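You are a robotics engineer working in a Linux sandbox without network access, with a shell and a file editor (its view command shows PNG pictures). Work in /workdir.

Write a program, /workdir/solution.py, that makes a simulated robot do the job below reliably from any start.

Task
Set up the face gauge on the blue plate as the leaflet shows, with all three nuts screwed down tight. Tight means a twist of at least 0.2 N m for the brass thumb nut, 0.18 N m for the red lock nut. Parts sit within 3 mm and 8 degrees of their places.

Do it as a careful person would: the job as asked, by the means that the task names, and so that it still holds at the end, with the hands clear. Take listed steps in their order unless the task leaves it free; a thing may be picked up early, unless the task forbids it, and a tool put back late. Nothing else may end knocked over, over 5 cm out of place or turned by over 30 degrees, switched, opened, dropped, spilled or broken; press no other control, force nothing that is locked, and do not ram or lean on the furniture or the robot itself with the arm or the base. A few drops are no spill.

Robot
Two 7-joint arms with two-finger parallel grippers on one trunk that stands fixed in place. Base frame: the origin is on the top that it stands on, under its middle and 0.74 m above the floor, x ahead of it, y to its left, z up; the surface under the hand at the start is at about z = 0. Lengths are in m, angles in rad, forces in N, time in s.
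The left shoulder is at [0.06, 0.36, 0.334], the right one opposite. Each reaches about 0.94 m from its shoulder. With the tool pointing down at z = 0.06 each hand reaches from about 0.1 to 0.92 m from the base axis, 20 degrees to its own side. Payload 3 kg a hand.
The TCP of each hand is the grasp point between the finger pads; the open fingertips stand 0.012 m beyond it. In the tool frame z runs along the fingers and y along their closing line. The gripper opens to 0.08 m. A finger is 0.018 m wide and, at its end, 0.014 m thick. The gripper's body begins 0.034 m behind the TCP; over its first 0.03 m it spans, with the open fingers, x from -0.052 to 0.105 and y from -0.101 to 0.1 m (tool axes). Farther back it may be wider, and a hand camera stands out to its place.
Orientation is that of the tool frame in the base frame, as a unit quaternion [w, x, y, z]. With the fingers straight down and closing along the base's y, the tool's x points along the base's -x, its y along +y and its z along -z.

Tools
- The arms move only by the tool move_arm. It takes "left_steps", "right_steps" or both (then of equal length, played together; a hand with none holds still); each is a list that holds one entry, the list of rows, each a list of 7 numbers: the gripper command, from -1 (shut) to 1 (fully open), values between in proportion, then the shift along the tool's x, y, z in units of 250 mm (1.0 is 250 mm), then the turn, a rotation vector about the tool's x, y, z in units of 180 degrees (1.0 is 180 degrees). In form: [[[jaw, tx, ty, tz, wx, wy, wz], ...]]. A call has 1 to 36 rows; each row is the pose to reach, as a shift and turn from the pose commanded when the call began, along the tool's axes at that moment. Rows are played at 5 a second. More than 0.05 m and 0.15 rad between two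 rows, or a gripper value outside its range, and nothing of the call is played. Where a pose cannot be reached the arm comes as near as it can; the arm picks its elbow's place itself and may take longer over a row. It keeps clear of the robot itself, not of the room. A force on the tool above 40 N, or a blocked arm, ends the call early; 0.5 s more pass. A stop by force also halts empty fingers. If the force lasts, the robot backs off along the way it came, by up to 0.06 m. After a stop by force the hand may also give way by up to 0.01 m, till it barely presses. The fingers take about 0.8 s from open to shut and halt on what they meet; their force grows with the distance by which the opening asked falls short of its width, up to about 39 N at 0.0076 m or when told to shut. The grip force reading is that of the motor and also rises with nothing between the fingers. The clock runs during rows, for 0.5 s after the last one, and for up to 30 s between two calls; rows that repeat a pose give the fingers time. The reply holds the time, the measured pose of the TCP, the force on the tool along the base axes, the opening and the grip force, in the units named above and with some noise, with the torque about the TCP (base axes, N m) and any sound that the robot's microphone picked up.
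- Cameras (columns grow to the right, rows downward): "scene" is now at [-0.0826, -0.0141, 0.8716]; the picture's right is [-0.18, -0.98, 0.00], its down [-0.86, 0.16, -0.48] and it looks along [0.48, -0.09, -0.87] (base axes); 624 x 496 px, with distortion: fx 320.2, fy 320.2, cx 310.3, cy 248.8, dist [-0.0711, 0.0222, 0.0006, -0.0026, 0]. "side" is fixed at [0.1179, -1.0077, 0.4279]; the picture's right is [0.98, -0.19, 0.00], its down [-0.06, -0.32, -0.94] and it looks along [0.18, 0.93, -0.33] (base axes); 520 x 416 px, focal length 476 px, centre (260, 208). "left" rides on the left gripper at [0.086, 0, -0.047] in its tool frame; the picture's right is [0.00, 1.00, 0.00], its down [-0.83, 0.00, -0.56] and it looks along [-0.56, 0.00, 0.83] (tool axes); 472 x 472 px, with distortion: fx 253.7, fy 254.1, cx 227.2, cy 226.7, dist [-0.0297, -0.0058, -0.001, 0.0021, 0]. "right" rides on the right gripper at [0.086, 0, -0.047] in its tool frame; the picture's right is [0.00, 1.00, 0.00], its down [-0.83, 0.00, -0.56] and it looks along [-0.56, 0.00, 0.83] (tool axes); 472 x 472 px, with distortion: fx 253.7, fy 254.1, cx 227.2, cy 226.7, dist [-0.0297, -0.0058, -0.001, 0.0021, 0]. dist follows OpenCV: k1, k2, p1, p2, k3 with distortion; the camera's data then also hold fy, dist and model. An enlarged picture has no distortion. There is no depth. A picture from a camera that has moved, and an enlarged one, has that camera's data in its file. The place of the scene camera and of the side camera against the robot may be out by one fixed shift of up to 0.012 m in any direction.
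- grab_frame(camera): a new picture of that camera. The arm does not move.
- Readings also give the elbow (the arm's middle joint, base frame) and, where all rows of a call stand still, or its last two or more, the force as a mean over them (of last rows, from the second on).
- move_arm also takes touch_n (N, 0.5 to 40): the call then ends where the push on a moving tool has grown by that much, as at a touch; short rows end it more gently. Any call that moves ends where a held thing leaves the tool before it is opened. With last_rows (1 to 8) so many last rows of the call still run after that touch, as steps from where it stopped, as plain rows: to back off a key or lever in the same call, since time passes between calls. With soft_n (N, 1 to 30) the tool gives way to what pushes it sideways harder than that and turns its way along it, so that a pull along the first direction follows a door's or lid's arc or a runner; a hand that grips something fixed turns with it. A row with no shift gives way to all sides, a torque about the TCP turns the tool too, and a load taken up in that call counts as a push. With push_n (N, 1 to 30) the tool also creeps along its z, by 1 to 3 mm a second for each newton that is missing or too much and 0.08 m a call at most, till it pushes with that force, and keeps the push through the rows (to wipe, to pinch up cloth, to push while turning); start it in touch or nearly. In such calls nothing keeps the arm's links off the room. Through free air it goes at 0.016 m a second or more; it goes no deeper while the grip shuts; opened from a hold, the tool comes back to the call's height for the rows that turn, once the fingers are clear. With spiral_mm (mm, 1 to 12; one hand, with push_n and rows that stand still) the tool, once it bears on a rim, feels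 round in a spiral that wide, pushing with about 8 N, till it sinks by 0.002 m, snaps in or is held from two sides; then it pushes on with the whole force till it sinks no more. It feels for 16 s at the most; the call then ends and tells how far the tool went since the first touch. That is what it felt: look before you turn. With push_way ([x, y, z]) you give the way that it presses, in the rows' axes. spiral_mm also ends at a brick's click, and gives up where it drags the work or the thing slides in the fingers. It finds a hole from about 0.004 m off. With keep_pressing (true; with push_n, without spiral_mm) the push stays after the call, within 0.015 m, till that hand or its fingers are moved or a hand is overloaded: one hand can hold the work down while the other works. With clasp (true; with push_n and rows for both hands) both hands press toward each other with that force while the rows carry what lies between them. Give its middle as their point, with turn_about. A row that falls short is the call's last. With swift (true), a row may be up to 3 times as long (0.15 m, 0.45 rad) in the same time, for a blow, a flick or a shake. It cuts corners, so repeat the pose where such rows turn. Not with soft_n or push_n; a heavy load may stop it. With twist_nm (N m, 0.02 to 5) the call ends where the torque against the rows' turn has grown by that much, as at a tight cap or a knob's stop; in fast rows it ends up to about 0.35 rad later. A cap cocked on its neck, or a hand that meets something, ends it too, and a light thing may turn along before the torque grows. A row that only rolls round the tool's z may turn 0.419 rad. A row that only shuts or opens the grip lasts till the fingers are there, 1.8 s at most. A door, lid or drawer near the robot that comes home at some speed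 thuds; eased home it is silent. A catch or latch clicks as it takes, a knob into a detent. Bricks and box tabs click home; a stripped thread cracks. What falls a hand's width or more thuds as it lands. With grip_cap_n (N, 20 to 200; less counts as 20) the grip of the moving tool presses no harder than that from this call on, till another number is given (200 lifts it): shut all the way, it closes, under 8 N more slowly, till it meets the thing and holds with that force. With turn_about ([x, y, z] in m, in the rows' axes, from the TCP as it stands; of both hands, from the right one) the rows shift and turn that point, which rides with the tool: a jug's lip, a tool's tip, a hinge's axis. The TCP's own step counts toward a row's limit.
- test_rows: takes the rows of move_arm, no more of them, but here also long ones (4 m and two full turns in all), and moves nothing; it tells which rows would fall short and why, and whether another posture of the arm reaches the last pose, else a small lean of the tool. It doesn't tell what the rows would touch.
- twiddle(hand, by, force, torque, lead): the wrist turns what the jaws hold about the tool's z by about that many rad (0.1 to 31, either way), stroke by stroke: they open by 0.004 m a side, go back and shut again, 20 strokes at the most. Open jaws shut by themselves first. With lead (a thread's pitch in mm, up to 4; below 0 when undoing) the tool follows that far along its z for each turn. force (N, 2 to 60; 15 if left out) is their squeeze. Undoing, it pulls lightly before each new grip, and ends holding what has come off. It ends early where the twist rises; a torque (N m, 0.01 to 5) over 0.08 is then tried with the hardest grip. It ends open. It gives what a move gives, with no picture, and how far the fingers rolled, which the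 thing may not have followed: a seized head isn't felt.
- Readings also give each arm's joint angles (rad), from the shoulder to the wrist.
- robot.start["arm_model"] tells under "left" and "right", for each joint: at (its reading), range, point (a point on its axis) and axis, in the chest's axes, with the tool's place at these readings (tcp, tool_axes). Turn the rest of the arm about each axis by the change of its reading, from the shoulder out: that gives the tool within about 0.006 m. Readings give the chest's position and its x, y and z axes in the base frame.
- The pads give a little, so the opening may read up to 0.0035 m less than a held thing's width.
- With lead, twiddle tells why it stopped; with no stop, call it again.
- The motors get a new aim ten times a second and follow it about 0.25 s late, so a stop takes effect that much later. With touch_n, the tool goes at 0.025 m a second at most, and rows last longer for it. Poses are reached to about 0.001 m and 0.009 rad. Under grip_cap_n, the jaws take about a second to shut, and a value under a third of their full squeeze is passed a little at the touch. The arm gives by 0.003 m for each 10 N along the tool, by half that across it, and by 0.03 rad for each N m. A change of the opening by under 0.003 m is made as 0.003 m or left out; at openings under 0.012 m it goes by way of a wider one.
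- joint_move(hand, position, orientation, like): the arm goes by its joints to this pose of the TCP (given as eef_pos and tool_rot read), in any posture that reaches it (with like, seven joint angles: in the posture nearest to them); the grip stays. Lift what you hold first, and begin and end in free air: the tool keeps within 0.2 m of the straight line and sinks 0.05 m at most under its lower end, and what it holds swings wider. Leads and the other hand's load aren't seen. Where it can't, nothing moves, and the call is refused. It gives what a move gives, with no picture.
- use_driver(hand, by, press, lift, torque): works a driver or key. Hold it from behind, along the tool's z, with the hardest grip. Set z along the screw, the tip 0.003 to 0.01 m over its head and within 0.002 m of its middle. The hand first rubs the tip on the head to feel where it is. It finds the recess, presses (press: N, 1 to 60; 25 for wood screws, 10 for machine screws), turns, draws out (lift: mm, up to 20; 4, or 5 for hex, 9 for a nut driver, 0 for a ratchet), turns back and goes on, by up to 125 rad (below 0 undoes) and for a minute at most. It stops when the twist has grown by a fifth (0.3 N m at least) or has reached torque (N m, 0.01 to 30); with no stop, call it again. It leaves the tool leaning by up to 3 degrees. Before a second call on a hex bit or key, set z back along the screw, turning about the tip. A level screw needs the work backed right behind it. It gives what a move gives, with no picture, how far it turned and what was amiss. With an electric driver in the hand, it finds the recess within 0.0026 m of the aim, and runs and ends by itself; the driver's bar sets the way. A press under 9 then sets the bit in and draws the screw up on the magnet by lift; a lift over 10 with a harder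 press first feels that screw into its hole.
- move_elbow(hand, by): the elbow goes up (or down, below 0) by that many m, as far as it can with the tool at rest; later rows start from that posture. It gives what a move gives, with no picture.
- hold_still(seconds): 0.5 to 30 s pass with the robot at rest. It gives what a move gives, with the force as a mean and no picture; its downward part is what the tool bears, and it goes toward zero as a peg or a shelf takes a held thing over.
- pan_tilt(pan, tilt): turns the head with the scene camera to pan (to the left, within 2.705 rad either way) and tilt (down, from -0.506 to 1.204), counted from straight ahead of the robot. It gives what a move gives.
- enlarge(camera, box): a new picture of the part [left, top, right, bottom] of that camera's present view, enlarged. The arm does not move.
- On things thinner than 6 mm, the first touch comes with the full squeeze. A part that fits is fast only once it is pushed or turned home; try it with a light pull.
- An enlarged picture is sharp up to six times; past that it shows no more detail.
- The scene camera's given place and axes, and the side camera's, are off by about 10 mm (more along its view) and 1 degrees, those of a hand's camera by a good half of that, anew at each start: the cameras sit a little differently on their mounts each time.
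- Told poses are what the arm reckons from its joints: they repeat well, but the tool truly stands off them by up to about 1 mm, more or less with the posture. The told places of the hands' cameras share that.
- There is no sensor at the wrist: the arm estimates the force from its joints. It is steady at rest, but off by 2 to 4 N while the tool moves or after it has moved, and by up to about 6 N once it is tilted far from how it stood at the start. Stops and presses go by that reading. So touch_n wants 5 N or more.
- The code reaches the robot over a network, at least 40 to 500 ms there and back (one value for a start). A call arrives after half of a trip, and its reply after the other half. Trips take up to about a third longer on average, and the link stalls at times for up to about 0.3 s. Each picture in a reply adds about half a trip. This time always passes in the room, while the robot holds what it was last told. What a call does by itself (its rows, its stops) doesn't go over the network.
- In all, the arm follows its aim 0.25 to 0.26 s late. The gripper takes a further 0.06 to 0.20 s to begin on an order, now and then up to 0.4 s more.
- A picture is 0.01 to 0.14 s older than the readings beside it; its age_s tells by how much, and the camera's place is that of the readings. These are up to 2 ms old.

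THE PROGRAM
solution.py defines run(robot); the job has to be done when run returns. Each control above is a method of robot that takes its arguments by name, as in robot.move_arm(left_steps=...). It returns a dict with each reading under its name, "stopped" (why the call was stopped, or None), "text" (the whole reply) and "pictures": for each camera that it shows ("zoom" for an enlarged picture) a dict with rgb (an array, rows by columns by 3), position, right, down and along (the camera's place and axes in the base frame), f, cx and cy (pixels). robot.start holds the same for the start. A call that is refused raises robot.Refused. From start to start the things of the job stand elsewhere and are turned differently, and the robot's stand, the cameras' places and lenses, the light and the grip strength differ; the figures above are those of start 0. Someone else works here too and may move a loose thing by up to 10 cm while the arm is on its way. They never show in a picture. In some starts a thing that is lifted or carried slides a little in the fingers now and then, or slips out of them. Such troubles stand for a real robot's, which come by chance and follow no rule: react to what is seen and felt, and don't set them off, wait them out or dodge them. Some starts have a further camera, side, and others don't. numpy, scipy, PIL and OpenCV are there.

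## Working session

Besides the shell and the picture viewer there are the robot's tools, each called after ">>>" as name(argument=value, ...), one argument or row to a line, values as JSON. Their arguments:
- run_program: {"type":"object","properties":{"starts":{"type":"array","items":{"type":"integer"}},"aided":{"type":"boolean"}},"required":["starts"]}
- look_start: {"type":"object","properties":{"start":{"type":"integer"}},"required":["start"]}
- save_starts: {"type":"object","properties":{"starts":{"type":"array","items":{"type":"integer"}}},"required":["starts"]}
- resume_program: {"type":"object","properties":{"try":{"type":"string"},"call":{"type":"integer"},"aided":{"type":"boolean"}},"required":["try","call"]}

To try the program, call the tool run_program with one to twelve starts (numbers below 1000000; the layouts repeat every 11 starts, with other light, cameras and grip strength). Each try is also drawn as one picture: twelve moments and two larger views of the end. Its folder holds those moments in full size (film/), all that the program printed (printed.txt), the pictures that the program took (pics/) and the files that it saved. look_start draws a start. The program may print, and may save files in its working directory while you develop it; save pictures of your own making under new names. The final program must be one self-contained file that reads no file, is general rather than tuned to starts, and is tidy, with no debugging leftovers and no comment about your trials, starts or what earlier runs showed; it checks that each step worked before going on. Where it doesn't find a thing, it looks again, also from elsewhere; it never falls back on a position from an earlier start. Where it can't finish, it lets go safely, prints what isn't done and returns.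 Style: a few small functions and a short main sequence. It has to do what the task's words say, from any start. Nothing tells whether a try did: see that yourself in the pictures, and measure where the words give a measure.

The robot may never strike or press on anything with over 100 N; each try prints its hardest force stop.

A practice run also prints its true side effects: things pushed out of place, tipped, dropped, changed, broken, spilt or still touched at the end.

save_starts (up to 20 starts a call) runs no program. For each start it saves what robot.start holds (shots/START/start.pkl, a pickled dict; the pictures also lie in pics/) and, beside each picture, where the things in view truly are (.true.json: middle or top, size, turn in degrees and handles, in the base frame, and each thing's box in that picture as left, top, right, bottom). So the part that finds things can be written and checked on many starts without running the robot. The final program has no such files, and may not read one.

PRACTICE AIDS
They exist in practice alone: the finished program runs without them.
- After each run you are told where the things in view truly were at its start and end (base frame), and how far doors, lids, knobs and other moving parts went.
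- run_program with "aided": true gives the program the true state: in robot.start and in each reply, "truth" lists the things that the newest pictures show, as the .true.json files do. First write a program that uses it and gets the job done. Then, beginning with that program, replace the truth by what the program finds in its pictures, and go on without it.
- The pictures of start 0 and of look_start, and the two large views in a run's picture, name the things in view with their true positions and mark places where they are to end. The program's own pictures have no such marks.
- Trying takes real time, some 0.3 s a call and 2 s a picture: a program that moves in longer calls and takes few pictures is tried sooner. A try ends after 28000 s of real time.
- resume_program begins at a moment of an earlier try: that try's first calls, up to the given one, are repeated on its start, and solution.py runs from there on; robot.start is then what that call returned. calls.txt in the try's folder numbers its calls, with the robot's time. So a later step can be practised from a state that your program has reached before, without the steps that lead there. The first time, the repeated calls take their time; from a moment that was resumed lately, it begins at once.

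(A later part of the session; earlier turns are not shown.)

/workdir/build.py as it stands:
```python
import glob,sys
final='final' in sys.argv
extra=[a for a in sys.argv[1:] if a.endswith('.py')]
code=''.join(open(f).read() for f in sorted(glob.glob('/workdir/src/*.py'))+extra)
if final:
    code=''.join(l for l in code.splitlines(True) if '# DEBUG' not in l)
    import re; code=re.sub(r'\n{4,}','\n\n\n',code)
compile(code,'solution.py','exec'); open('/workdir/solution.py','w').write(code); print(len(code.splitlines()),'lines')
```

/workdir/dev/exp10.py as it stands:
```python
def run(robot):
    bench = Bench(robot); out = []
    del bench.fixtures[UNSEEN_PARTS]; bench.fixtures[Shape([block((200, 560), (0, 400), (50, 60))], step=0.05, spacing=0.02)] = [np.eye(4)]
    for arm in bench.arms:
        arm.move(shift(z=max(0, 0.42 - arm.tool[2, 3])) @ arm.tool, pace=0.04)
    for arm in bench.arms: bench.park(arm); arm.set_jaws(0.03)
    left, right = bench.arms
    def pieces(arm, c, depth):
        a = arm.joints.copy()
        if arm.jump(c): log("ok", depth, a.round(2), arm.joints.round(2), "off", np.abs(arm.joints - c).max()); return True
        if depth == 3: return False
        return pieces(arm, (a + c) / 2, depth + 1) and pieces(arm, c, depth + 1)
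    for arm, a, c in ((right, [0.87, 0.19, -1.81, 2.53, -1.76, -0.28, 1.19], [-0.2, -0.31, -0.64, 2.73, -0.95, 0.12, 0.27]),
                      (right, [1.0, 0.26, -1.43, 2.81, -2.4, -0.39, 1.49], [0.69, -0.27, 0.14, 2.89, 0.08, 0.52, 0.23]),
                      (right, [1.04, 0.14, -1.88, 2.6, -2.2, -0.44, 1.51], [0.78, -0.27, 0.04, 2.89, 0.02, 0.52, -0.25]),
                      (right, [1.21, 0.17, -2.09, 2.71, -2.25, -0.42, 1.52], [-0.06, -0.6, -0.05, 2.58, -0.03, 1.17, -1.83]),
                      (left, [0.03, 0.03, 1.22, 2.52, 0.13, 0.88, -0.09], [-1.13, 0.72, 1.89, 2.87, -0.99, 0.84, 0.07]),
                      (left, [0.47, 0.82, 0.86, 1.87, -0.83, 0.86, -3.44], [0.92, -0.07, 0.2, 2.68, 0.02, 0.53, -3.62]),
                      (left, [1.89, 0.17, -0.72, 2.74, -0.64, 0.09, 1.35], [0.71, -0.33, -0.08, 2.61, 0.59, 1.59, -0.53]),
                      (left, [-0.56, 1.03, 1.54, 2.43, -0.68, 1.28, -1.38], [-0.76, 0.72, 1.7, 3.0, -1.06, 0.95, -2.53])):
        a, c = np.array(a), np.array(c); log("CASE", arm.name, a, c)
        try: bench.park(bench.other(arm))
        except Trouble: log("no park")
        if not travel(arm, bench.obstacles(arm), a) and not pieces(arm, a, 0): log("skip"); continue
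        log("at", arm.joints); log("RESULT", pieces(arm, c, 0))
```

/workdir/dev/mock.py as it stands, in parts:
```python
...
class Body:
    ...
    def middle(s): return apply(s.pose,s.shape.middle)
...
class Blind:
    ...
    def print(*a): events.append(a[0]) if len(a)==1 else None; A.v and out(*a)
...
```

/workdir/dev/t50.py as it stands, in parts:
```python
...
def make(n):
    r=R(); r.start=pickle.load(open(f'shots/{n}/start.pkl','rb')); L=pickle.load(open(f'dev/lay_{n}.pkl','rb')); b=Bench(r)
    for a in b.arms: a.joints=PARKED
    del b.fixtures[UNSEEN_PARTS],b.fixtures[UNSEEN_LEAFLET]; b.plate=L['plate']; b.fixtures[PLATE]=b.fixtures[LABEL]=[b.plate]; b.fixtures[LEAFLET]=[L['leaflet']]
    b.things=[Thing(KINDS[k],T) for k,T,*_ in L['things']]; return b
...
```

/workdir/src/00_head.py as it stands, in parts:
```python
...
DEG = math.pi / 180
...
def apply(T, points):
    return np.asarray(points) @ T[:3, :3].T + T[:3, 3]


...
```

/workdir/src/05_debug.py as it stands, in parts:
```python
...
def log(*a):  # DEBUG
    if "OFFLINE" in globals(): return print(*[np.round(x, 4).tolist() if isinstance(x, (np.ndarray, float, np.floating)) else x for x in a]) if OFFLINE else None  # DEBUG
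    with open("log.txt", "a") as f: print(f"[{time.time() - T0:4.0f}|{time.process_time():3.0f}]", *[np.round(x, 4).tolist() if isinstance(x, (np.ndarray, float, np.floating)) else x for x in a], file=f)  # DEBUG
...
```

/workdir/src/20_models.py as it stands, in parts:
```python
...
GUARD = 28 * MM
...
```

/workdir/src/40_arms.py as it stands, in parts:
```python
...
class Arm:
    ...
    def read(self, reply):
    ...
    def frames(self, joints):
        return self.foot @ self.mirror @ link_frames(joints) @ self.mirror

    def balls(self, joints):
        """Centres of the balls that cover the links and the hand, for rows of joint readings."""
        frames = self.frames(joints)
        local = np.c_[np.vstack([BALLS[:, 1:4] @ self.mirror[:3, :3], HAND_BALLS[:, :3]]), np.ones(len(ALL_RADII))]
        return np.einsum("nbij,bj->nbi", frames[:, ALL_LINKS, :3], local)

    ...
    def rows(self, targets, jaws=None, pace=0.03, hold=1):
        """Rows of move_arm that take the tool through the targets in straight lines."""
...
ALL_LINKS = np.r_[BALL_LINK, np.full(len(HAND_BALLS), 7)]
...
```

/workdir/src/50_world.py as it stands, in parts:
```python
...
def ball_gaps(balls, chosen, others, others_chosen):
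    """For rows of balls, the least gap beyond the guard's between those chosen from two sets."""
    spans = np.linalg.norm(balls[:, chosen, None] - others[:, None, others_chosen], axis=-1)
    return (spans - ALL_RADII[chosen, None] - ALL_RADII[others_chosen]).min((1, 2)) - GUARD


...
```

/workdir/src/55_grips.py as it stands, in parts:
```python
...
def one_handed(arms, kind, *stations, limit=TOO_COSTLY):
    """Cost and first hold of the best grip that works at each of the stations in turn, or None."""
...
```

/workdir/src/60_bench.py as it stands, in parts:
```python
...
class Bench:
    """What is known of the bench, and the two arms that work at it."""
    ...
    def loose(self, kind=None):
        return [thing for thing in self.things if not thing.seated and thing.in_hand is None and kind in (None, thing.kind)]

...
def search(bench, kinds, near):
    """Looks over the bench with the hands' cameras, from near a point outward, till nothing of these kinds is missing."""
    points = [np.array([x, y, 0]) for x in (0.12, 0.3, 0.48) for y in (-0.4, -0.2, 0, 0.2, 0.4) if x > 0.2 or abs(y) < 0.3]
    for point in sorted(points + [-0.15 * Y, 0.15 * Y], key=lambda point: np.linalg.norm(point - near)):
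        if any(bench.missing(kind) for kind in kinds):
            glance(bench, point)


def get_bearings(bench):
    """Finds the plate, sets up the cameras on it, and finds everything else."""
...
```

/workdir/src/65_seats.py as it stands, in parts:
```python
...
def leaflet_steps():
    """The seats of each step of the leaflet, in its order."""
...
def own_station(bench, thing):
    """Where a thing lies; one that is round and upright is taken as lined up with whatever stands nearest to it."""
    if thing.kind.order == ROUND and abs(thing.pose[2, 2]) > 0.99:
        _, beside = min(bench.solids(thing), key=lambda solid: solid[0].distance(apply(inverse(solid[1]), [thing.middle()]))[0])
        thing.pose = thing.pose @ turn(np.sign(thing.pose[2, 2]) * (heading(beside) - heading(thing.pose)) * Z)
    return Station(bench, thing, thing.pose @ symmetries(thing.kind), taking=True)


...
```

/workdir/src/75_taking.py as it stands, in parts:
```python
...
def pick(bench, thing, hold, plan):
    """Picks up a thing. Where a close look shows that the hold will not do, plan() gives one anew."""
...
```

```bash
cd /workdir && grep -B4 "refused" runs/023_start22[67]/log.txt | grep -v "] check \|] found " | cut -c1-170; python - <<'EOF'
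s=open('/workdir/dev/exp10.py').read()
a=s.index("    bench = Bench(robot)"); b=s.index("    left, right = bench.arms")
s=s[:a]+'''    bench = Bench(robot); get_bearings(bench)
    seat = leaflet_steps()[5][1]; thing = min(bench.loose(seat.kind), key=lambda t: -t.middle()[1])
    plan = lambda: one_handed(bench.arms[1:], thing.kind, own_station(bench, thing))[1]
    pick(bench, thing, plan(), plan)
'''+s[b:]
s=s.replace("(left, [0.03","(right, [0.03").replace("(left, [0.47","(right, [0.47").replace("(left, [1.89","(right, [1.89").replace(''',
                      (left, [-0.56, 1.03, 1.54, 2.43, -0.68, 1.28, -1.38], [-0.76, 0.72, 1.7, 3.0, -1.06, 0.95, -2.53])''','')
open('/workdir/dev/exp11.py','w').write(s)
EOF
python build.py dev/harness.py dev/exp11.py
```

```text
runs/023_start226/log.txt-[ 880|157] closed left 17.4 of 18.04 20.6 [0.0, -0.3, -0.4]
runs/023_start226/log.txt-[ 885|157] deliver None tcp [6.2, -0.3, 4.3] z [-0.97, 0.0, 0.25] x [-0.3, 0.0, -1.0] w 18 c 0.0
runs/023_start226/log.txt-[ 888|157] in hand 46 sleeve 0.8034 1 [0.52, 0.28, -0.3, -0.01, 1.14, -0.12]
runs/023_start226/log.txt-[ 889|158] hand over tcp [6.1, -0.0, 4.7] z [-0.96, 0.01, 0.27] x [-0.3, 0.0, -1.0] w 18 c 0.0 tcp [-0.0, -0.0, 26.5] z [0.0, 0.0, -1.0] x [-0.0
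runs/023_start226/log.txt:[ 901|162] left refused it found no way there; nothing [1.89, 0.17, -0.72, 2.74, -0.64, 0.09, 1.35] [0.71, -0.33, -0.08, 2.61, 0.59, 1.59, -0.53
--
runs/023_start227/log.txt-[ 962|166] direct 2.2817
runs/023_start227/log.txt-[ 974|166] in None [-0.54, 0.38, -0.16, -0.17, -0.04, -0.38]
runs/023_start227/log.txt-[ 977|166] closed left 21.7 of 21.7 41.8 [0.3, 1.4, -1.1]
runs/023_start227/log.txt-[ 982|166] deliver 1.5866 tcp [-0.4, -0.2, 13.5] z [-0.0, -0.01, -1.0] x [-1.0, 0.0, 0.0] w 22 c 0.0
runs/023_start227/log.txt:[ 992|167] left refused it found no way there; nothing [0.03, 0.03, 1.22, 2.52, 0.13, 0.88, -0.09] [-1.13, 0.72, 1.89, 2.87, -0.99, 0.84, 0.07]
--
runs/023_start227/log.txt-[1057|169] direct 1.5815
runs/023_start227/log.txt-[1069|169] in None [-0.14, -0.34, 0.01, 0.06, -0.1, -0.12]
runs/023_start227/log.txt-[1071|169] closed left 21.7 of 21.7 40.6 [-1.4, 1.8, 0.3]
runs/023_start227/log.txt-[1077|169] deliver 0.251 tcp [-0.3, 0.0, 13.5] z [0.0, -0.0, -1.0] x [-1.0, 0.0, -0.0] w 22 c 0.0
runs/023_start227/log.txt:[1079|169] left refused it found no way there; nothing [0.47, 0.82, 0.86, 1.87, -0.83, 0.86, -3.44] [0.92, -0.07, 0.2, 2.68, 0.02, 0.53, -3.62]
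2224 lines
```

>>> run_program(
  starts=[225],
  aided=true,
)

```text
start 225: the program ran to its end; ended at 176 s after 138 calls; force stops 0; side effects: fx nut is still touched; picture: runs/025_start225/film.png
truly, at the start (base frame, m): rest button middle [0.214, 0.1, 0.012], turned -4.0 degrees; rest button middle [0.346, 0.297, 0.012], turned 121.0 degrees; rest button middle [0.477, 0.212, 0.012], turned 95.0 degrees; centring pilot middle [0.089, 0.002, 0.025], turned 29.0 degrees; green-banded ring middle [0.434, -0.452, 0.008], turned 149.0 degrees; riser sleeve middle [0.425, -0.118, 0.014], turned -43.0 degrees; strap clamp middle [0.154, -0.019, 0.006], turned -12.0 degrees; riser sleeve middle [0.201, -0.167, 0.014], turned 101.0 degrees; strap clamp middle [0.298, -0.317, 0.006], turned -19.0 degrees; square column middle [0.319, 0.166, 0.056], turned -88.0 degrees; dial gauge middle [0.441, -0.036, 0.031], turned 84.0 degrees; brass thumb nut middle [0.352, -0.24, 0.008], turned -90.0 degrees; brass thumb nut middle [0.275, -0.407, 0.008], turned 63.0 degrees; red lock nut middle [0.085, -0.227, 0.008], turned 119.0 degrees; leaflet middle [0.609, -0.117, 0.133], turned -91.0 degrees; dial stand middle [0.425, 0.14, 0.025], turned -90.0 degrees
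truly, at the end (base frame, m): rest button middle [0.214, 0.1, 0.012], turned -4.0 degrees; rest button middle [0.346, 0.297, 0.012], turned 121.0 degrees; rest button middle [0.477, 0.212, 0.012], turned 95.0 degrees; centring pilot middle [0.089, 0.002, 0.025], turned 29.0 degrees; green-banded ring middle [0.434, -0.452, 0.008], turned 149.0 degrees; riser sleeve middle [0.425, -0.118, 0.014], turned -43.0 degrees; strap clamp middle [0.154, -0.019, 0.006], turned -12.0 degrees; riser sleeve middle [0.201, -0.167, 0.014], turned 101.0 degrees; strap clamp middle [0.298, -0.317, 0.006], turned -19.0 degrees; square column middle [0.319, 0.166, 0.056], turned -88.0 degrees; dial gauge middle [0.441, -0.036, 0.031], turned 84.0 degrees; brass thumb nut middle [0.201, -0.103, 0.283], turned -88.0 degrees; brass thumb nut middle [0.275, -0.407, 0.008], turned 63.0 degrees; red lock nut middle [0.085, -0.227, 0.008], turned 119.0 degrees; pin rack middle [0.293, 0.181, 0.011], turned -88.0 degrees; dial stand middle [0.425, 0.14, 0.025], turned -90.0 degrees
```

```bash
cd /workdir && grep -v "] check \|] found " runs/025_start225/log.txt | cut -c1-190 | tail -n +8 | head -90
```

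```text
[  90| 25] closed right 25.2 of 26.2 41.8 [0.3, -0.6, 1.7]
[  92| 25] CASE right [0.87, 0.19, -1.81, 2.53, -1.76, -0.28, 1.19] [-0.2, -0.31, -0.64, 2.73, -0.95, 0.12, 0.27]
[  93| 25] right refused it found no way there; nothing [0.46, -0.08, -0.07, 2.99, -0.02, 0.23, -0.58] [0.87, 0.19, -1.81, 2.53, -1.76, -0.28, 1.19]
[  98| 25] at [0.838, 0.237, -1.787, 2.541, -1.7, -0.323, 1.15]
[  99| 25] right refused it found no way there; nothing [0.84, 0.24, -1.79, 2.54, -1.7, -0.32, 1.15] [-0.2, -0.31, -0.64, 2.73, -0.95, 0.12, 0.27]
[ 100| 25] ok 1 [0.84, 0.24, -1.79, 2.54, -1.7, -0.32, 1.15] [0.35, -0.03, -1.25, 2.62, -1.38, -0.1, 0.77] off 0.06
[ 102| 25] ok 1 [0.35, -0.03, -1.25, 2.62, -1.38, -0.1, 0.77] [-0.21, -0.31, -0.63, 2.73, -0.94, 0.12, 0.27] off 0.01
[ 102| 25] RESULT True
[ 102| 25] CASE right [1.0, 0.26, -1.43, 2.81, -2.4, -0.39, 1.49] [0.69, -0.27, 0.14, 2.89, 0.08, 0.52, 0.23]
[ 103| 25] right refused it found no way there; nothing [-0.21, -0.31, -0.63, 2.73, -0.94, 0.12, 0.27] [1.0, 0.26, -1.43, 2.81, -2.4, -0.39, 1.49]
[ 105| 26] right refused it found no way there; nothing [0.18, -0.39, -0.81, 2.85, -1.02, 0.18, 0.26] [1.0, 0.26, -1.43, 2.81, -2.4, -0.39, 1.49]
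[ 108| 26] right refused it found no way there; nothing [0.4, -0.5, -0.91, 2.92, -1.14, 0.28, 0.3] [1.0, 0.26, -1.43, 2.81, -2.4, -0.39, 1.49]
[ 109| 26] right refused it found no way there; nothing [0.4, -0.5, -0.91, 2.92, -1.14, 0.28, 0.3] [0.59, -0.66, -1.04, 2.96, -1.28, 0.43, 0.37]
[ 111| 27] right refused it found no way there; nothing [0.49, -0.8, -0.92, 2.9, -1.1, 0.61, 0.26] [1.0, 0.26, -1.43, 2.81, -2.4, -0.39, 1.49]
[ 112| 27] right refused it found no way there; nothing [0.5, -0.62, -0.86, 2.92, -1.2, 0.41, 0.38] [1.0, 0.26, -1.43, 2.81, -2.4, -0.39, 1.49]
[ 114| 27] right refused it found no way there; nothing [0.59, -0.63, -0.93, 2.95, -1.27, 0.4, 0.4] [1.0, 0.26, -1.43, 2.81, -2.4, -0.39, 1.49]
[ 115| 27] right refused it found no way there; nothing [0.59, -0.63, -0.93, 2.95, -1.27, 0.4, 0.4] [0.59, -0.64, -0.93, 2.99, -1.25, 0.38, 0.37]
[ 117| 28] right refused it found no way there; nothing [0.63, -0.88, -0.88, 2.94, -1.13, 0.67, 0.3] [1.0, 0.26, -1.43, 2.81, -2.4, -0.39, 1.49]
[ 119| 28] right refused it found no way there; nothing [0.63, -0.69, -0.87, 2.94, -1.25, 0.46, 0.43] [1.0, 0.26, -1.43, 2.81, -2.4, -0.39, 1.49]
[ 119| 28] right refused it found no way there; nothing [0.63, -0.69, -0.87, 2.94, -1.25, 0.46, 0.43] [1.0, 0.26, -1.43, 2.81, -2.4, -0.39, 1.49]
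[ 119| 28] right refused it found no way there; nothing [0.63, -0.69, -0.87, 2.94, -1.25, 0.46, 0.43] [0.81, -0.21, -1.15, 2.87, -1.83, 0.04, 0.96]
[ 120| 28] ok 2 [0.63, -0.69, -0.87, 2.94, -1.25, 0.46, 0.43] [0.68, -0.42, -0.96, 2.91, -1.52, 0.22, 0.69] off 0.0453
[ 121| 28] right refused it found no way there; nothing [0.68, -0.42, -0.96, 2.91, -1.52, 0.22, 0.69] [0.81, -0.21, -1.15, 2.87, -1.83, 0.04, 0.96]
[ 122| 28] ok 3 [0.68, -0.42, -0.96, 2.91, -1.52, 0.22, 0.69] [0.71, -0.3, -1.02, 2.89, -1.67, 0.1, 0.83] off 0.0383
[ 123| 28] right refused it found no way there; nothing [0.71, -0.3, -1.02, 2.89, -1.67, 0.1, 0.83] [0.81, -0.21, -1.15, 2.87, -1.83, 0.04, 0.96]
[ 123| 28] skip
[ 123| 28] CASE right [1.04, 0.14, -1.88, 2.6, -2.2, -0.44, 1.51] [0.78, -0.27, 0.04, 2.89, 0.02, 0.52, -0.25]
[ 123| 28] right refused it found no way there; nothing [0.71, -0.3, -1.02, 2.89, -1.67, 0.1, 0.83] [1.04, 0.14, -1.88, 2.6, -2.2, -0.44, 1.51]
[ 124| 28] right refused it found no way there; nothing [0.71, -0.3, -1.02, 2.89, -1.67, 0.1, 0.83] [0.63, -0.63, -1.12, 2.94, -1.3, 0.35, 0.42]
[ 126| 29] right refused it found no way there; nothing [0.65, -1.04, -0.56, 2.79, -0.71, 0.96, 0.09] [1.04, 0.14, -1.88, 2.6, -2.2, -0.44, 1.51]
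[ 129| 29] right refused it found no way there; nothing [0.31, -0.88, -1.12, 2.91, -1.13, 0.64, 0.2] [1.04, 0.14, -1.88, 2.6, -2.2, -0.44, 1.51]
[ 131| 29] right refused it found no way there; nothing [0.31, -0.88, -1.12, 2.91, -1.13, 0.64, 0.2] [1.04, 0.14, -1.88, 2.6, -2.2, -0.44, 1.51]
[ 132| 30] right refused it found no way there; nothing [0.31, -0.88, -1.12, 2.91, -1.13, 0.64, 0.2] [1.04, 0.14, -1.88, 2.6, -2.2, -0.44, 1.51]
[ 134| 30] right refused it found no way there; nothing [0.31, -0.88, -1.12, 2.91, -1.13, 0.64, 0.2] [1.04, 0.14, -1.88, 2.6, -2.2, -0.44, 1.51]
[ 135| 30] right refused it found no way there; nothing [0.31, -0.88, -1.12, 2.91, -1.13, 0.64, 0.2] [1.04, 0.14, -1.88, 2.6, -2.2, -0.44, 1.51]
[ 138| 30] right refused it found no way there; nothing [0.31, -0.88, -1.12, 2.91, -1.13, 0.64, 0.2] [1.04, 0.14, -1.88, 2.6, -2.2, -0.44, 1.51]
[ 139| 31] right refused it found no way there; nothing [0.31, -0.88, -1.12, 2.91, -1.13, 0.64, 0.2] [1.04, 0.14, -1.88, 2.6, -2.2, -0.44, 1.51]
[ 140| 31] right refused it found no way there; nothing [0.31, -0.88, -1.12, 2.91, -1.13, 0.64, 0.2] [1.04, 0.14, -1.88, 2.6, -2.2, -0.44, 1.51]
[ 141| 31] ok 1 [0.31, -0.88, -1.12, 2.91, -1.13, 0.64, 0.2] [0.68, -0.36, -1.5, 2.75, -1.66, 0.09, 0.85] off 0.007
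[ 143| 31] ok 1 [0.68, -0.36, -1.5, 2.75, -1.66, 0.09, 0.85] [0.99, 0.19, -1.84, 2.62, -2.12, -0.47, 1.44] off 0.076
[ 143| 31] at [0.993, 0.187, -1.845, 2.615, -2.124, -0.471, 1.442]
[ 143| 31] right refused it found no way there; nothing [0.99, 0.19, -1.84, 2.62, -2.12, -0.47, 1.44] [0.78, -0.27, 0.04, 2.89, 0.02, 0.52, -0.25]
[ 143| 31] right refused it found no way there; nothing [0.99, 0.19, -1.84, 2.62, -2.12, -0.47, 1.44] [0.89, -0.04, -0.9, 2.75, -1.05, 0.02, 0.6]
[ 145| 31] ok 2 [0.99, 0.19, -1.84, 2.62, -2.12, -0.47, 1.44] [0.88, 0.06, -1.31, 2.68, -1.62, -0.21, 1.05] off 0.0597
[ 147| 31] ok 2 [0.88, 0.06, -1.31, 2.68, -1.62, -0.21, 1.05] [0.98, -0.04, -1.0, 2.74, -1.1, 0.03, 0.64] off 0.0975
[ 150| 31] ok 1 [0.98, -0.04, -1.0, 2.74, -1.1, 0.03, 0.64] [0.78, -0.27, 0.05, 2.89, 0.03, 0.52, -0.26] off 0.008
[ 150| 31] RESULT True
[ 150| 31] CASE right [1.21, 0.17, -2.09, 2.71, -2.25, -0.42, 1.52] [-0.06, -0.6, -0.05, 2.58, -0.03, 1.17, -1.83]
[ 150| 31] right refused it found no way there; nothing [0.78, -0.27, 0.05, 2.89, 0.03, 0.52, -0.26] [1.21, 0.17, -2.09, 2.71, -2.25, -0.42, 1.52]
[ 152| 31] right refused it found no way there; nothing [0.61, -0.48, -0.27, 2.79, -0.39, 0.6, 0.06] [1.21, 0.17, -2.09, 2.71, -2.25, -0.42, 1.52]
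[ 155| 31] right refused it found no way there; nothing [0.48, -0.37, -0.5, 2.79, -0.68, 0.34, 0.28] [1.21, 0.17, -2.09, 2.71, -2.25, -0.42, 1.52]
[ 157| 32] right refused it found no way there; nothing [0.39, -0.35, -0.64, 2.82, -0.8, 0.21, 0.34] [1.21, 0.17, -2.09, 2.71, -2.25, -0.42, 1.52]
[ 159| 32] right refused it found no way there; nothing [0.45, -0.41, -0.85, 2.84, -0.96, 0.22, 0.41] [1.21, 0.17, -2.09, 2.71, -2.25, -0.42, 1.52]
[ 162| 32] right refused it found no way there; nothing [0.44, -0.47, -0.95, 2.87, -1.04, 0.23, 0.44] [1.21, 0.17, -2.09, 2.71, -2.25, -0.42, 1.52]
[ 163| 33] right refused it found no way there; nothing [0.47, -0.55, -1.06, 2.89, -1.14, 0.29, 0.48] [1.21, 0.17, -2.09, 2.71, -2.25, -0.42, 1.52]
[ 166| 33] right refused it found no way there; nothing [0.45, -0.58, -1.1, 2.91, -1.17, 0.3, 0.5] [1.21, 0.17, -2.09, 2.71, -2.25, -0.42, 1.52]
[ 167| 33] right refused it found no way there; nothing [0.43, -0.59, -1.1, 2.92, -1.17, 0.31, 0.49] [1.21, 0.17, -2.09, 2.71, -2.25, -0.42, 1.52]
[ 169| 34] right refused it found no way there; nothing [0.41, -0.6, -1.1, 2.93, -1.18, 0.31, 0.49] [1.21, 0.17, -2.09, 2.71, -2.25, -0.42, 1.52]
[ 169| 34] right refused it found no way there; nothing [0.41, -0.6, -1.1, 2.93, -1.18, 0.31, 0.49] [1.21, 0.17, -2.09, 2.71, -2.25, -0.42, 1.52]
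[ 169| 34] right refused it found no way there; nothing [0.41, -0.6, -1.1, 2.93, -1.18, 0.31, 0.49] [0.81, -0.21, -1.6, 2.82, -1.71, -0.06, 1.01]
[ 170| 34] right refused it found no way there; nothing [0.41, -0.6, -1.1, 2.93, -1.18, 0.31, 0.49] [0.61, -0.41, -1.35, 2.88, -1.45, 0.13, 0.75]
[ 170| 34] right refused it found no way there; nothing [0.41, -0.6, -1.1, 2.93, -1.18, 0.31, 0.49] [0.51, -0.5, -1.23, 2.91, -1.31, 0.22, 0.62]
[ 170| 34] skip
[ 170| 34] CASE right [0.03, 0.03, 1.22, 2.52, 0.13, 0.88, -0.09] [-1.13, 0.72, 1.89, 2.87, -0.99, 0.84, 0.07]
[ 176| 34] at [0.03, 0.035, 1.22, 2.519, 0.126, 0.881, -0.086]
[ 177| 34] right refused it found no way there; nothing [0.03, 0.04, 1.22, 2.52, 0.13, 0.88, -0.09] [-1.13, 0.72, 1.89, 2.87, -0.99, 0.84, 0.07]
[ 179| 34] ok 1 [0.03, 0.04, 1.22, 2.52, 0.13, 0.88, -0.09] [-0.55, 0.38, 1.55, 2.7, -0.43, 0.86, -0.01] off 0.004
[ 181| 34] ok 1 [-0.55, 0.38, 1.55, 2.7, -0.43, 0.86, -0.01] [-1.12, 0.73, 1.88, 2.87, -1.0, 0.85, 0.08] off 0.01
[ 181| 34] RESULT True
[ 181| 34] CASE right [0.47, 0.82, 0.86, 1.87, -0.83, 0.86, -3.44] [0.92, -0.07, 0.2, 2.68, 0.02, 0.53, -3.62]
[ 192| 34] at [0.468, 0.822, 0.864, 1.871, -0.834, 0.862, -3.435]
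[ 196| 34] ok 0 [0.47, 0.82, 0.86, 1.87, -0.83, 0.86, -3.44] [0.89, -0.07, 0.23, 2.68, 0.03, 0.54, -3.63] off 0.03
[ 196| 34] RESULT True
[ 196| 34] CASE right [1.89, 0.17, -0.72, 2.74, -0.64, 0.09, 1.35] [0.71, -0.33, -0.08, 2.61, 0.59, 1.59, -0.53]
[ 205| 35] at [1.899, 0.173, -0.73, 2.742, -0.625, 0.082, 1.332]
[ 206| 35] right refused it found no way there; nothing [1.9, 0.17, -0.73, 2.74, -0.62, 0.08, 1.33] [0.71, -0.33, -0.08, 2.61, 0.59, 1.59, -0.53]
[ 210| 35] ok 1 [1.9, 0.17, -0.73, 2.74, -0.62, 0.08, 1.33] [1.27, -0.08, -0.37, 2.68, -0.01, 0.84, 0.4] off 0.033
[ 213| 35] ok 1 [1.27, -0.08, -0.37, 2.68, -0.01, 0.84, 0.4] [0.7, -0.33, -0.07, 2.61, 0.59, 1.59, -0.53] off 0.008
[ 213| 35] RESULT True
```

```bash
cd /workdir && export OMP_NUM_THREADS=1; cat > dev/t66.py <<'EOF'
exec(open('/workdir/dev/t50.py').read().split("if __name__")[0]); import re
from scipy.spatial.transform import Slerp
b=make(3); arm=b.arms[1]; rows=[]
for f in ('runs/025_start225/log.txt','runs/023_start225/log.txt','runs/023_start226/log.txt','runs/023_start227/log.txt'):
  for l in open(f):
    m=re.search(r'(refused|ok \d).*? (\[.*?\]) (\[.*?\])',l[10:])
    if not m: continue
    a,c=np.array(eval(m[2])),np.array(eval(m[3]))
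    s=np.linspace(0,1,41)[:,None]; J=a+s*(c-a); B=arm.balls(J); tools=arm.frames(J)[:,-1]; line=tools[0,:3,3]+s*(tools[-1,:3,3]-tools[0,:3,3])
    R=Rotation.from_matrix(tools[:,:3,:3]); S=Slerp([0,1],R[[0,-1]])(s[:,0]); dev=(R*S.inv()).magnitude().max()
    zdev=np.arccos((S.apply(Z)*tools[:,:3,2]).sum(1).clip(-1,1)).max(); tilt=np.arccos(-tools[:,2,2])
    own=(np.linalg.norm(B[:,ALL_LINKS<2]-tools[:,None,:3,3],axis=-1)-0.06).min(1); r=np.linalg.norm(tools[:,:2,3]-arm.foot[:2,3],axis=1)
    rows.append((m[1][:2],round(dev/DEG),round(zdev/DEG),[round(x/DEG) for x in (tilt[0],tilt.max(),tilt[-1])],'own',[round(x*1000) for x in (own[0],own.min(),own[-1])],'r',[round(x*1000) for x in (r[0],r.min(),r[-1])],'z',[round(x*1000) for x in (tools[0,2,3],tools[:,2,3].min(),tools[-1,2,3])],'dev',round(np.linalg.norm(tools[:,:3,3]-line,axis=1).max()*1000),'fore',round((ball_gaps(B,ALL_LINKS==4,B,ALL_LINKS<2).min()+GUARD)*1000)))
for r in sorted(rows,key=lambda r:r[:3]): print(*r)
EOF
python dev/t66.py
```

```text
ok 0 0 [27, 27, 25] own [300, 295, 295] r [370, 359, 359] z [187, 164, 164] dev 1 fore 15
ok 1 1 [34, 34, 32] own [364, 364, 385] r [469, 469, 476] z [222, 199, 205] dev 14 fore 92
ok 1 1 [32, 34, 34] own [385, 385, 389] r [476, 469, 469] z [205, 205, 272] dev 9 fore 92
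ok 1 1 [28, 28, 27] own [295, 295, 300] r [374, 370, 370] z [239, 187, 187] dev 4 fore 16
ok 1 1 [21, 26, 26] own [283, 283, 346] r [367, 367, 419] z [181, 162, 162] dev 11 fore 71
ok 1 1 [26, 26, 23] own [346, 346, 367] r [419, 419, 436] z [162, 162, 162] dev 11 fore 70
ok 2 2 [21, 28, 28] own [282, 282, 330] r [368, 368, 409] z [231, 173, 173] dev 12 fore 27
ok 2 2 [28, 28, 21] own [330, 283, 283] r [409, 367, 367] z [173, 164, 181] dev 15 fore 48
ok 3 2 [23, 23, 0] own [367, 287, 287] r [436, 346, 346] z [162, 162, 162] dev 38 fore 83
ok 3 3 [17, 22, 21] own [329, 268, 268] r [404, 327, 327] z [159, 115, 115] dev 17 fore 110
ok 3 3 [21, 21, 1] own [268, 259, 265] r [327, 318, 325] z [115, 115, 157] dev 12 fore 42
ok 8 7 [17, 53, 53] own [288, 225, 225] r [348, 296, 296] z [143, 143, 288] dev 20 fore 112
ok 8 8 [15, 17, 17] own [362, 288, 288] r [419, 348, 348] z [97, 97, 143] dev 30 fore 105
ok 9 7 [0, 8, 1] own [567, 352, 352] r [625, 412, 412] z [93, 90, 157] dev 30 fore 112
re 0 0 [24, 24, 23] own [308, 285, 285] r [381, 359, 359] z [209, 203, 203] dev 1 fore 9
re 0 0 [26, 26, 24] own [294, 282, 282] r [368, 354, 354] z [218, 209, 209] dev 0 fore 10
re 0 0 [27, 27, 23] own [300, 282, 282] r [370, 342, 342] z [187, 140, 140] dev 4 fore 14
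re 0 0 [25, 25, 23] own [295, 282, 282] r [359, 342, 342] z [164, 140, 140] dev 1 fore 15
re 0 0 [25, 25, 24] own [299, 299, 302] r [375, 372, 372] z [206, 165, 165] dev 3 fore 12
re 0 0 [25, 25, 24] own [299, 299, 300] r [375, 372, 372] z [206, 181, 181] dev 1 fore 12
re 1 1 [25, 25, 23] own [299, 295, 295] r [375, 361, 361] z [206, 140, 140] dev 11 fore 13
re 2 2 [28, 28, 23] own [295, 282, 282] r [374, 342, 342] z [239, 140, 140] dev 14 fore 13
re 2 2 [25, 26, 25] own [295, 293, 293] r [359, 359, 367] z [164, 164, 201] dev 9 fore 9
re 3 3 [25, 25, 21] own [295, 284, 284] r [359, 359, 369] z [164, 149, 182] dev 31 fore 16
re 3 3 [25, 25, 17] own [312, 248, 248] r [391, 320, 320] z [215, 138, 161] dev 52 fore 24
re 3 3 [25, 25, 17] own [305, 248, 248] r [382, 320, 320] z [209, 136, 161] dev 51 fore 18
re 3 3 [25, 25, 17] own [302, 248, 248] r [378, 320, 320] z [206, 135, 161] dev 51 fore 16
re 3 3 [25, 25, 17] own [299, 248, 248] r [375, 320, 320] z [206, 135, 161] dev 52 fore 13
re 3 3 [25, 25, 17] own [299, 248, 248] r [375, 320, 320] z [206, 135, 161] dev 52 fore 13
re 4 3 [34, 34, 34] own [364, 364, 388] r [469, 469, 469] z [222, 197, 271] dev 45 fore 90
re 4 3 [26, 26, 17] own [326, 248, 248] r [405, 320, 320] z [223, 142, 161] dev 52 fore 31
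re 4 3 [34, 34, 34] own [364, 364, 388] r [469, 469, 469] z [221, 201, 271] dev 41 fore 91
re 4 4 [21, 26, 23] own [283, 283, 368] r [367, 367, 435] z [181, 161, 162] dev 43 fore 68
re 4 4 [26, 27, 17] own [357, 248, 248] r [431, 320, 320] z [236, 147, 161] dev 56 fore 45
re 4 4 [26, 26, 17] own [340, 248, 248] r [418, 320, 320] z [228, 144, 161] dev 52 fore 39
re 6 4 [0, 34, 34] own [258, 258, 364] r [314, 314, 469] z [94, 94, 221] dev 109 fore 72
re 6 5 [23, 26, 17] own [360, 248, 248] r [432, 320, 320] z [248, 147, 161] dev 69 fore 50
re 8 6 [17, 23, 17] own [248, 224, 224] r [320, 320, 322] z [161, 124, 282] dev 107 fore 19
re 8 7 [21, 28, 21] own [282, 282, 284] r [368, 368, 369] z [231, 164, 182] dev 54 fore 27
re 8 7 [21, 28, 21] own [282, 282, 284] r [368, 368, 369] z [231, 164, 182] dev 54 fore 27
re 8 7 [21, 28, 21] own [282, 282, 284] r [368, 368, 369] z [231, 164, 182] dev 54 fore 27
re 8 7 [21, 28, 21] own [282, 282, 284] r [368, 368, 369] z [231, 164, 182] dev 54 fore 27
re 8 7 [21, 28, 21] own [282, 282, 284] r [368, 368, 369] z [231, 164, 182] dev 54 fore 27
re 8 7 [21, 28, 21] own [282, 282, 284] r [368, 368, 369] z [231, 164, 182] dev 54 fore 27
re 8 7 [21, 28, 21] own [282, 282, 284] r [368, 368, 369] z [231, 164, 182] dev 54 fore 27
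re 8 7 [21, 28, 21] own [282, 282, 284] r [368, 368, 369] z [231, 164, 182] dev 54 fore 27
re 8 7 [30, 36, 30] own [310, 310, 312] r [408, 408, 409] z [209, 203, 260] dev 42 fore 50
re 8 8 [34, 34, 0] own [389, 168, 168] r [469, 223, 223] z [272, 96, 97] dev 96 fore 47
re 8 8 [27, 27, 0] own [340, 168, 168] r [416, 223, 223] z [226, 96, 97] dev 69 fore 30
re 8 8 [24, 25, 0] own [308, 168, 168] r [381, 223, 223] z [209, 96, 97] dev 58 fore 16
re 9 5 [34, 34, 0] own [364, 287, 287] r [469, 346, 346] z [221, 162, 162] dev 160 fore 86
re 9 7 [21, 28, 21] own [284, 281, 281] r [369, 369, 369] z [182, 163, 231] dev 55 fore 25
re 9 7 [21, 28, 21] own [284, 281, 281] r [369, 369, 369] z [182, 163, 231] dev 55 fore 25
re 9 8 [15, 25, 17] own [334, 248, 248] r [401, 320, 320] z [268, 146, 161] dev 108 fore 51
re 9 9 [27, 27, 0] own [303, 168, 168] r [381, 223, 223] z [234, 96, 97] dev 62 fore 17
re 9 9 [26, 26, 0] own [294, 168, 168] r [368, 223, 223] z [218, 96, 97] dev 56 fore 8
re 9 9 [28, 28, 0] own [295, 168, 168] r [374, 223, 223] z [239, 96, 97] dev 62 fore 12
re 9 9 [28, 28, 0] own [295, 168, 168] r [374, 223, 223] z [239, 96, 97] dev 62 fore 12
re 10 7 [31, 31, 0] own [342, 287, 287] r [443, 346, 346] z [213, 162, 162] dev 149 fore 85
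re 10 7 [0, 8, 0] own [567, 354, 354] r [625, 414, 414] z [93, 89, 158] dev 31 fore 112
re 11 10 [25, 33, 21] own [272, 272, 284] r [360, 360, 369] z [383, 175, 182] dev 120 fore 71
re 12 10 [29, 31, 0] own [328, 287, 287] r [432, 346, 346] z [222, 162, 162] dev 168 fore 86
re 12 11 [0, 22, 17] own [287, 248, 248] r [346, 320, 320] z [162, 138, 161] dev 149 fore 43
re 12 11 [17, 22, 0] own [329, 261, 266] r [404, 321, 326] z [159, 116, 158] dev 53 fore 43
re 12 11 [17, 22, 0] own [248, 248, 287] r [320, 320, 346] z [161, 138, 161] dev 150 fore 44
re 12 12 [17, 22, 0] own [329, 261, 266] r [405, 320, 326] z [160, 116, 158] dev 54 fore 43
re 13 12 [21, 26, 0] own [283, 283, 287] r [367, 346, 346] z [181, 159, 162] dev 153 fore 67
re 13 13 [24, 27, 0] own [290, 168, 168] r [379, 223, 223] z [257, 96, 97] dev 78 fore 20
re 13 13 [25, 27, 0] own [277, 168, 168] r [365, 223, 223] z [262, 96, 97] dev 78 fore 13
re 14 13 [21, 27, 0] own [284, 284, 287] r [369, 346, 346] z [182, 161, 161] dev 159 fore 71
re 14 13 [21, 27, 0] own [284, 284, 287] r [369, 346, 346] z [182, 162, 162] dev 157 fore 70
re 14 13 [30, 34, 0] own [310, 287, 287] r [408, 346, 346] z [209, 162, 162] dev 179 fore 81
re 15 15 [0, 22, 15] own [168, 168, 264] r [223, 223, 339] z [97, 95, 216] dev 78 fore 11
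re 16 15 [7, 19, 0] own [204, 204, 287] r [265, 265, 346] z [144, 118, 161] dev 143 fore 39
re 16 16 [0, 16, 0] own [168, 168, 287] r [223, 223, 346] z [97, 87, 161] dev 120 fore 33
re 17 11 [34, 34, 0] own [364, 175, 175] r [469, 244, 244] z [221, 199, 361] dev 116 fore 93
re 17 17 [0, 17, 0] own [164, 164, 287] r [224, 224, 346] z [147, 107, 161] dev 129 fore 31
re 18 16 [7, 23, 7] own [204, 178, 178] r [265, 264, 264] z [144, 115, 263] dev 124 fore 4
re 25 23 [17, 28, 1] own [248, 248, 302] r [320, 320, 361] z [161, 151, 356] dev 147 fore 70
re 29 26 [15, 53, 53] own [362, 226, 226] r [419, 296, 296] z [97, 97, 289] dev 94 fore 105
re 30 26 [15, 53, 53] own [360, 226, 226] r [417, 296, 296] z [95, 95, 289] dev 94 fore 105
```

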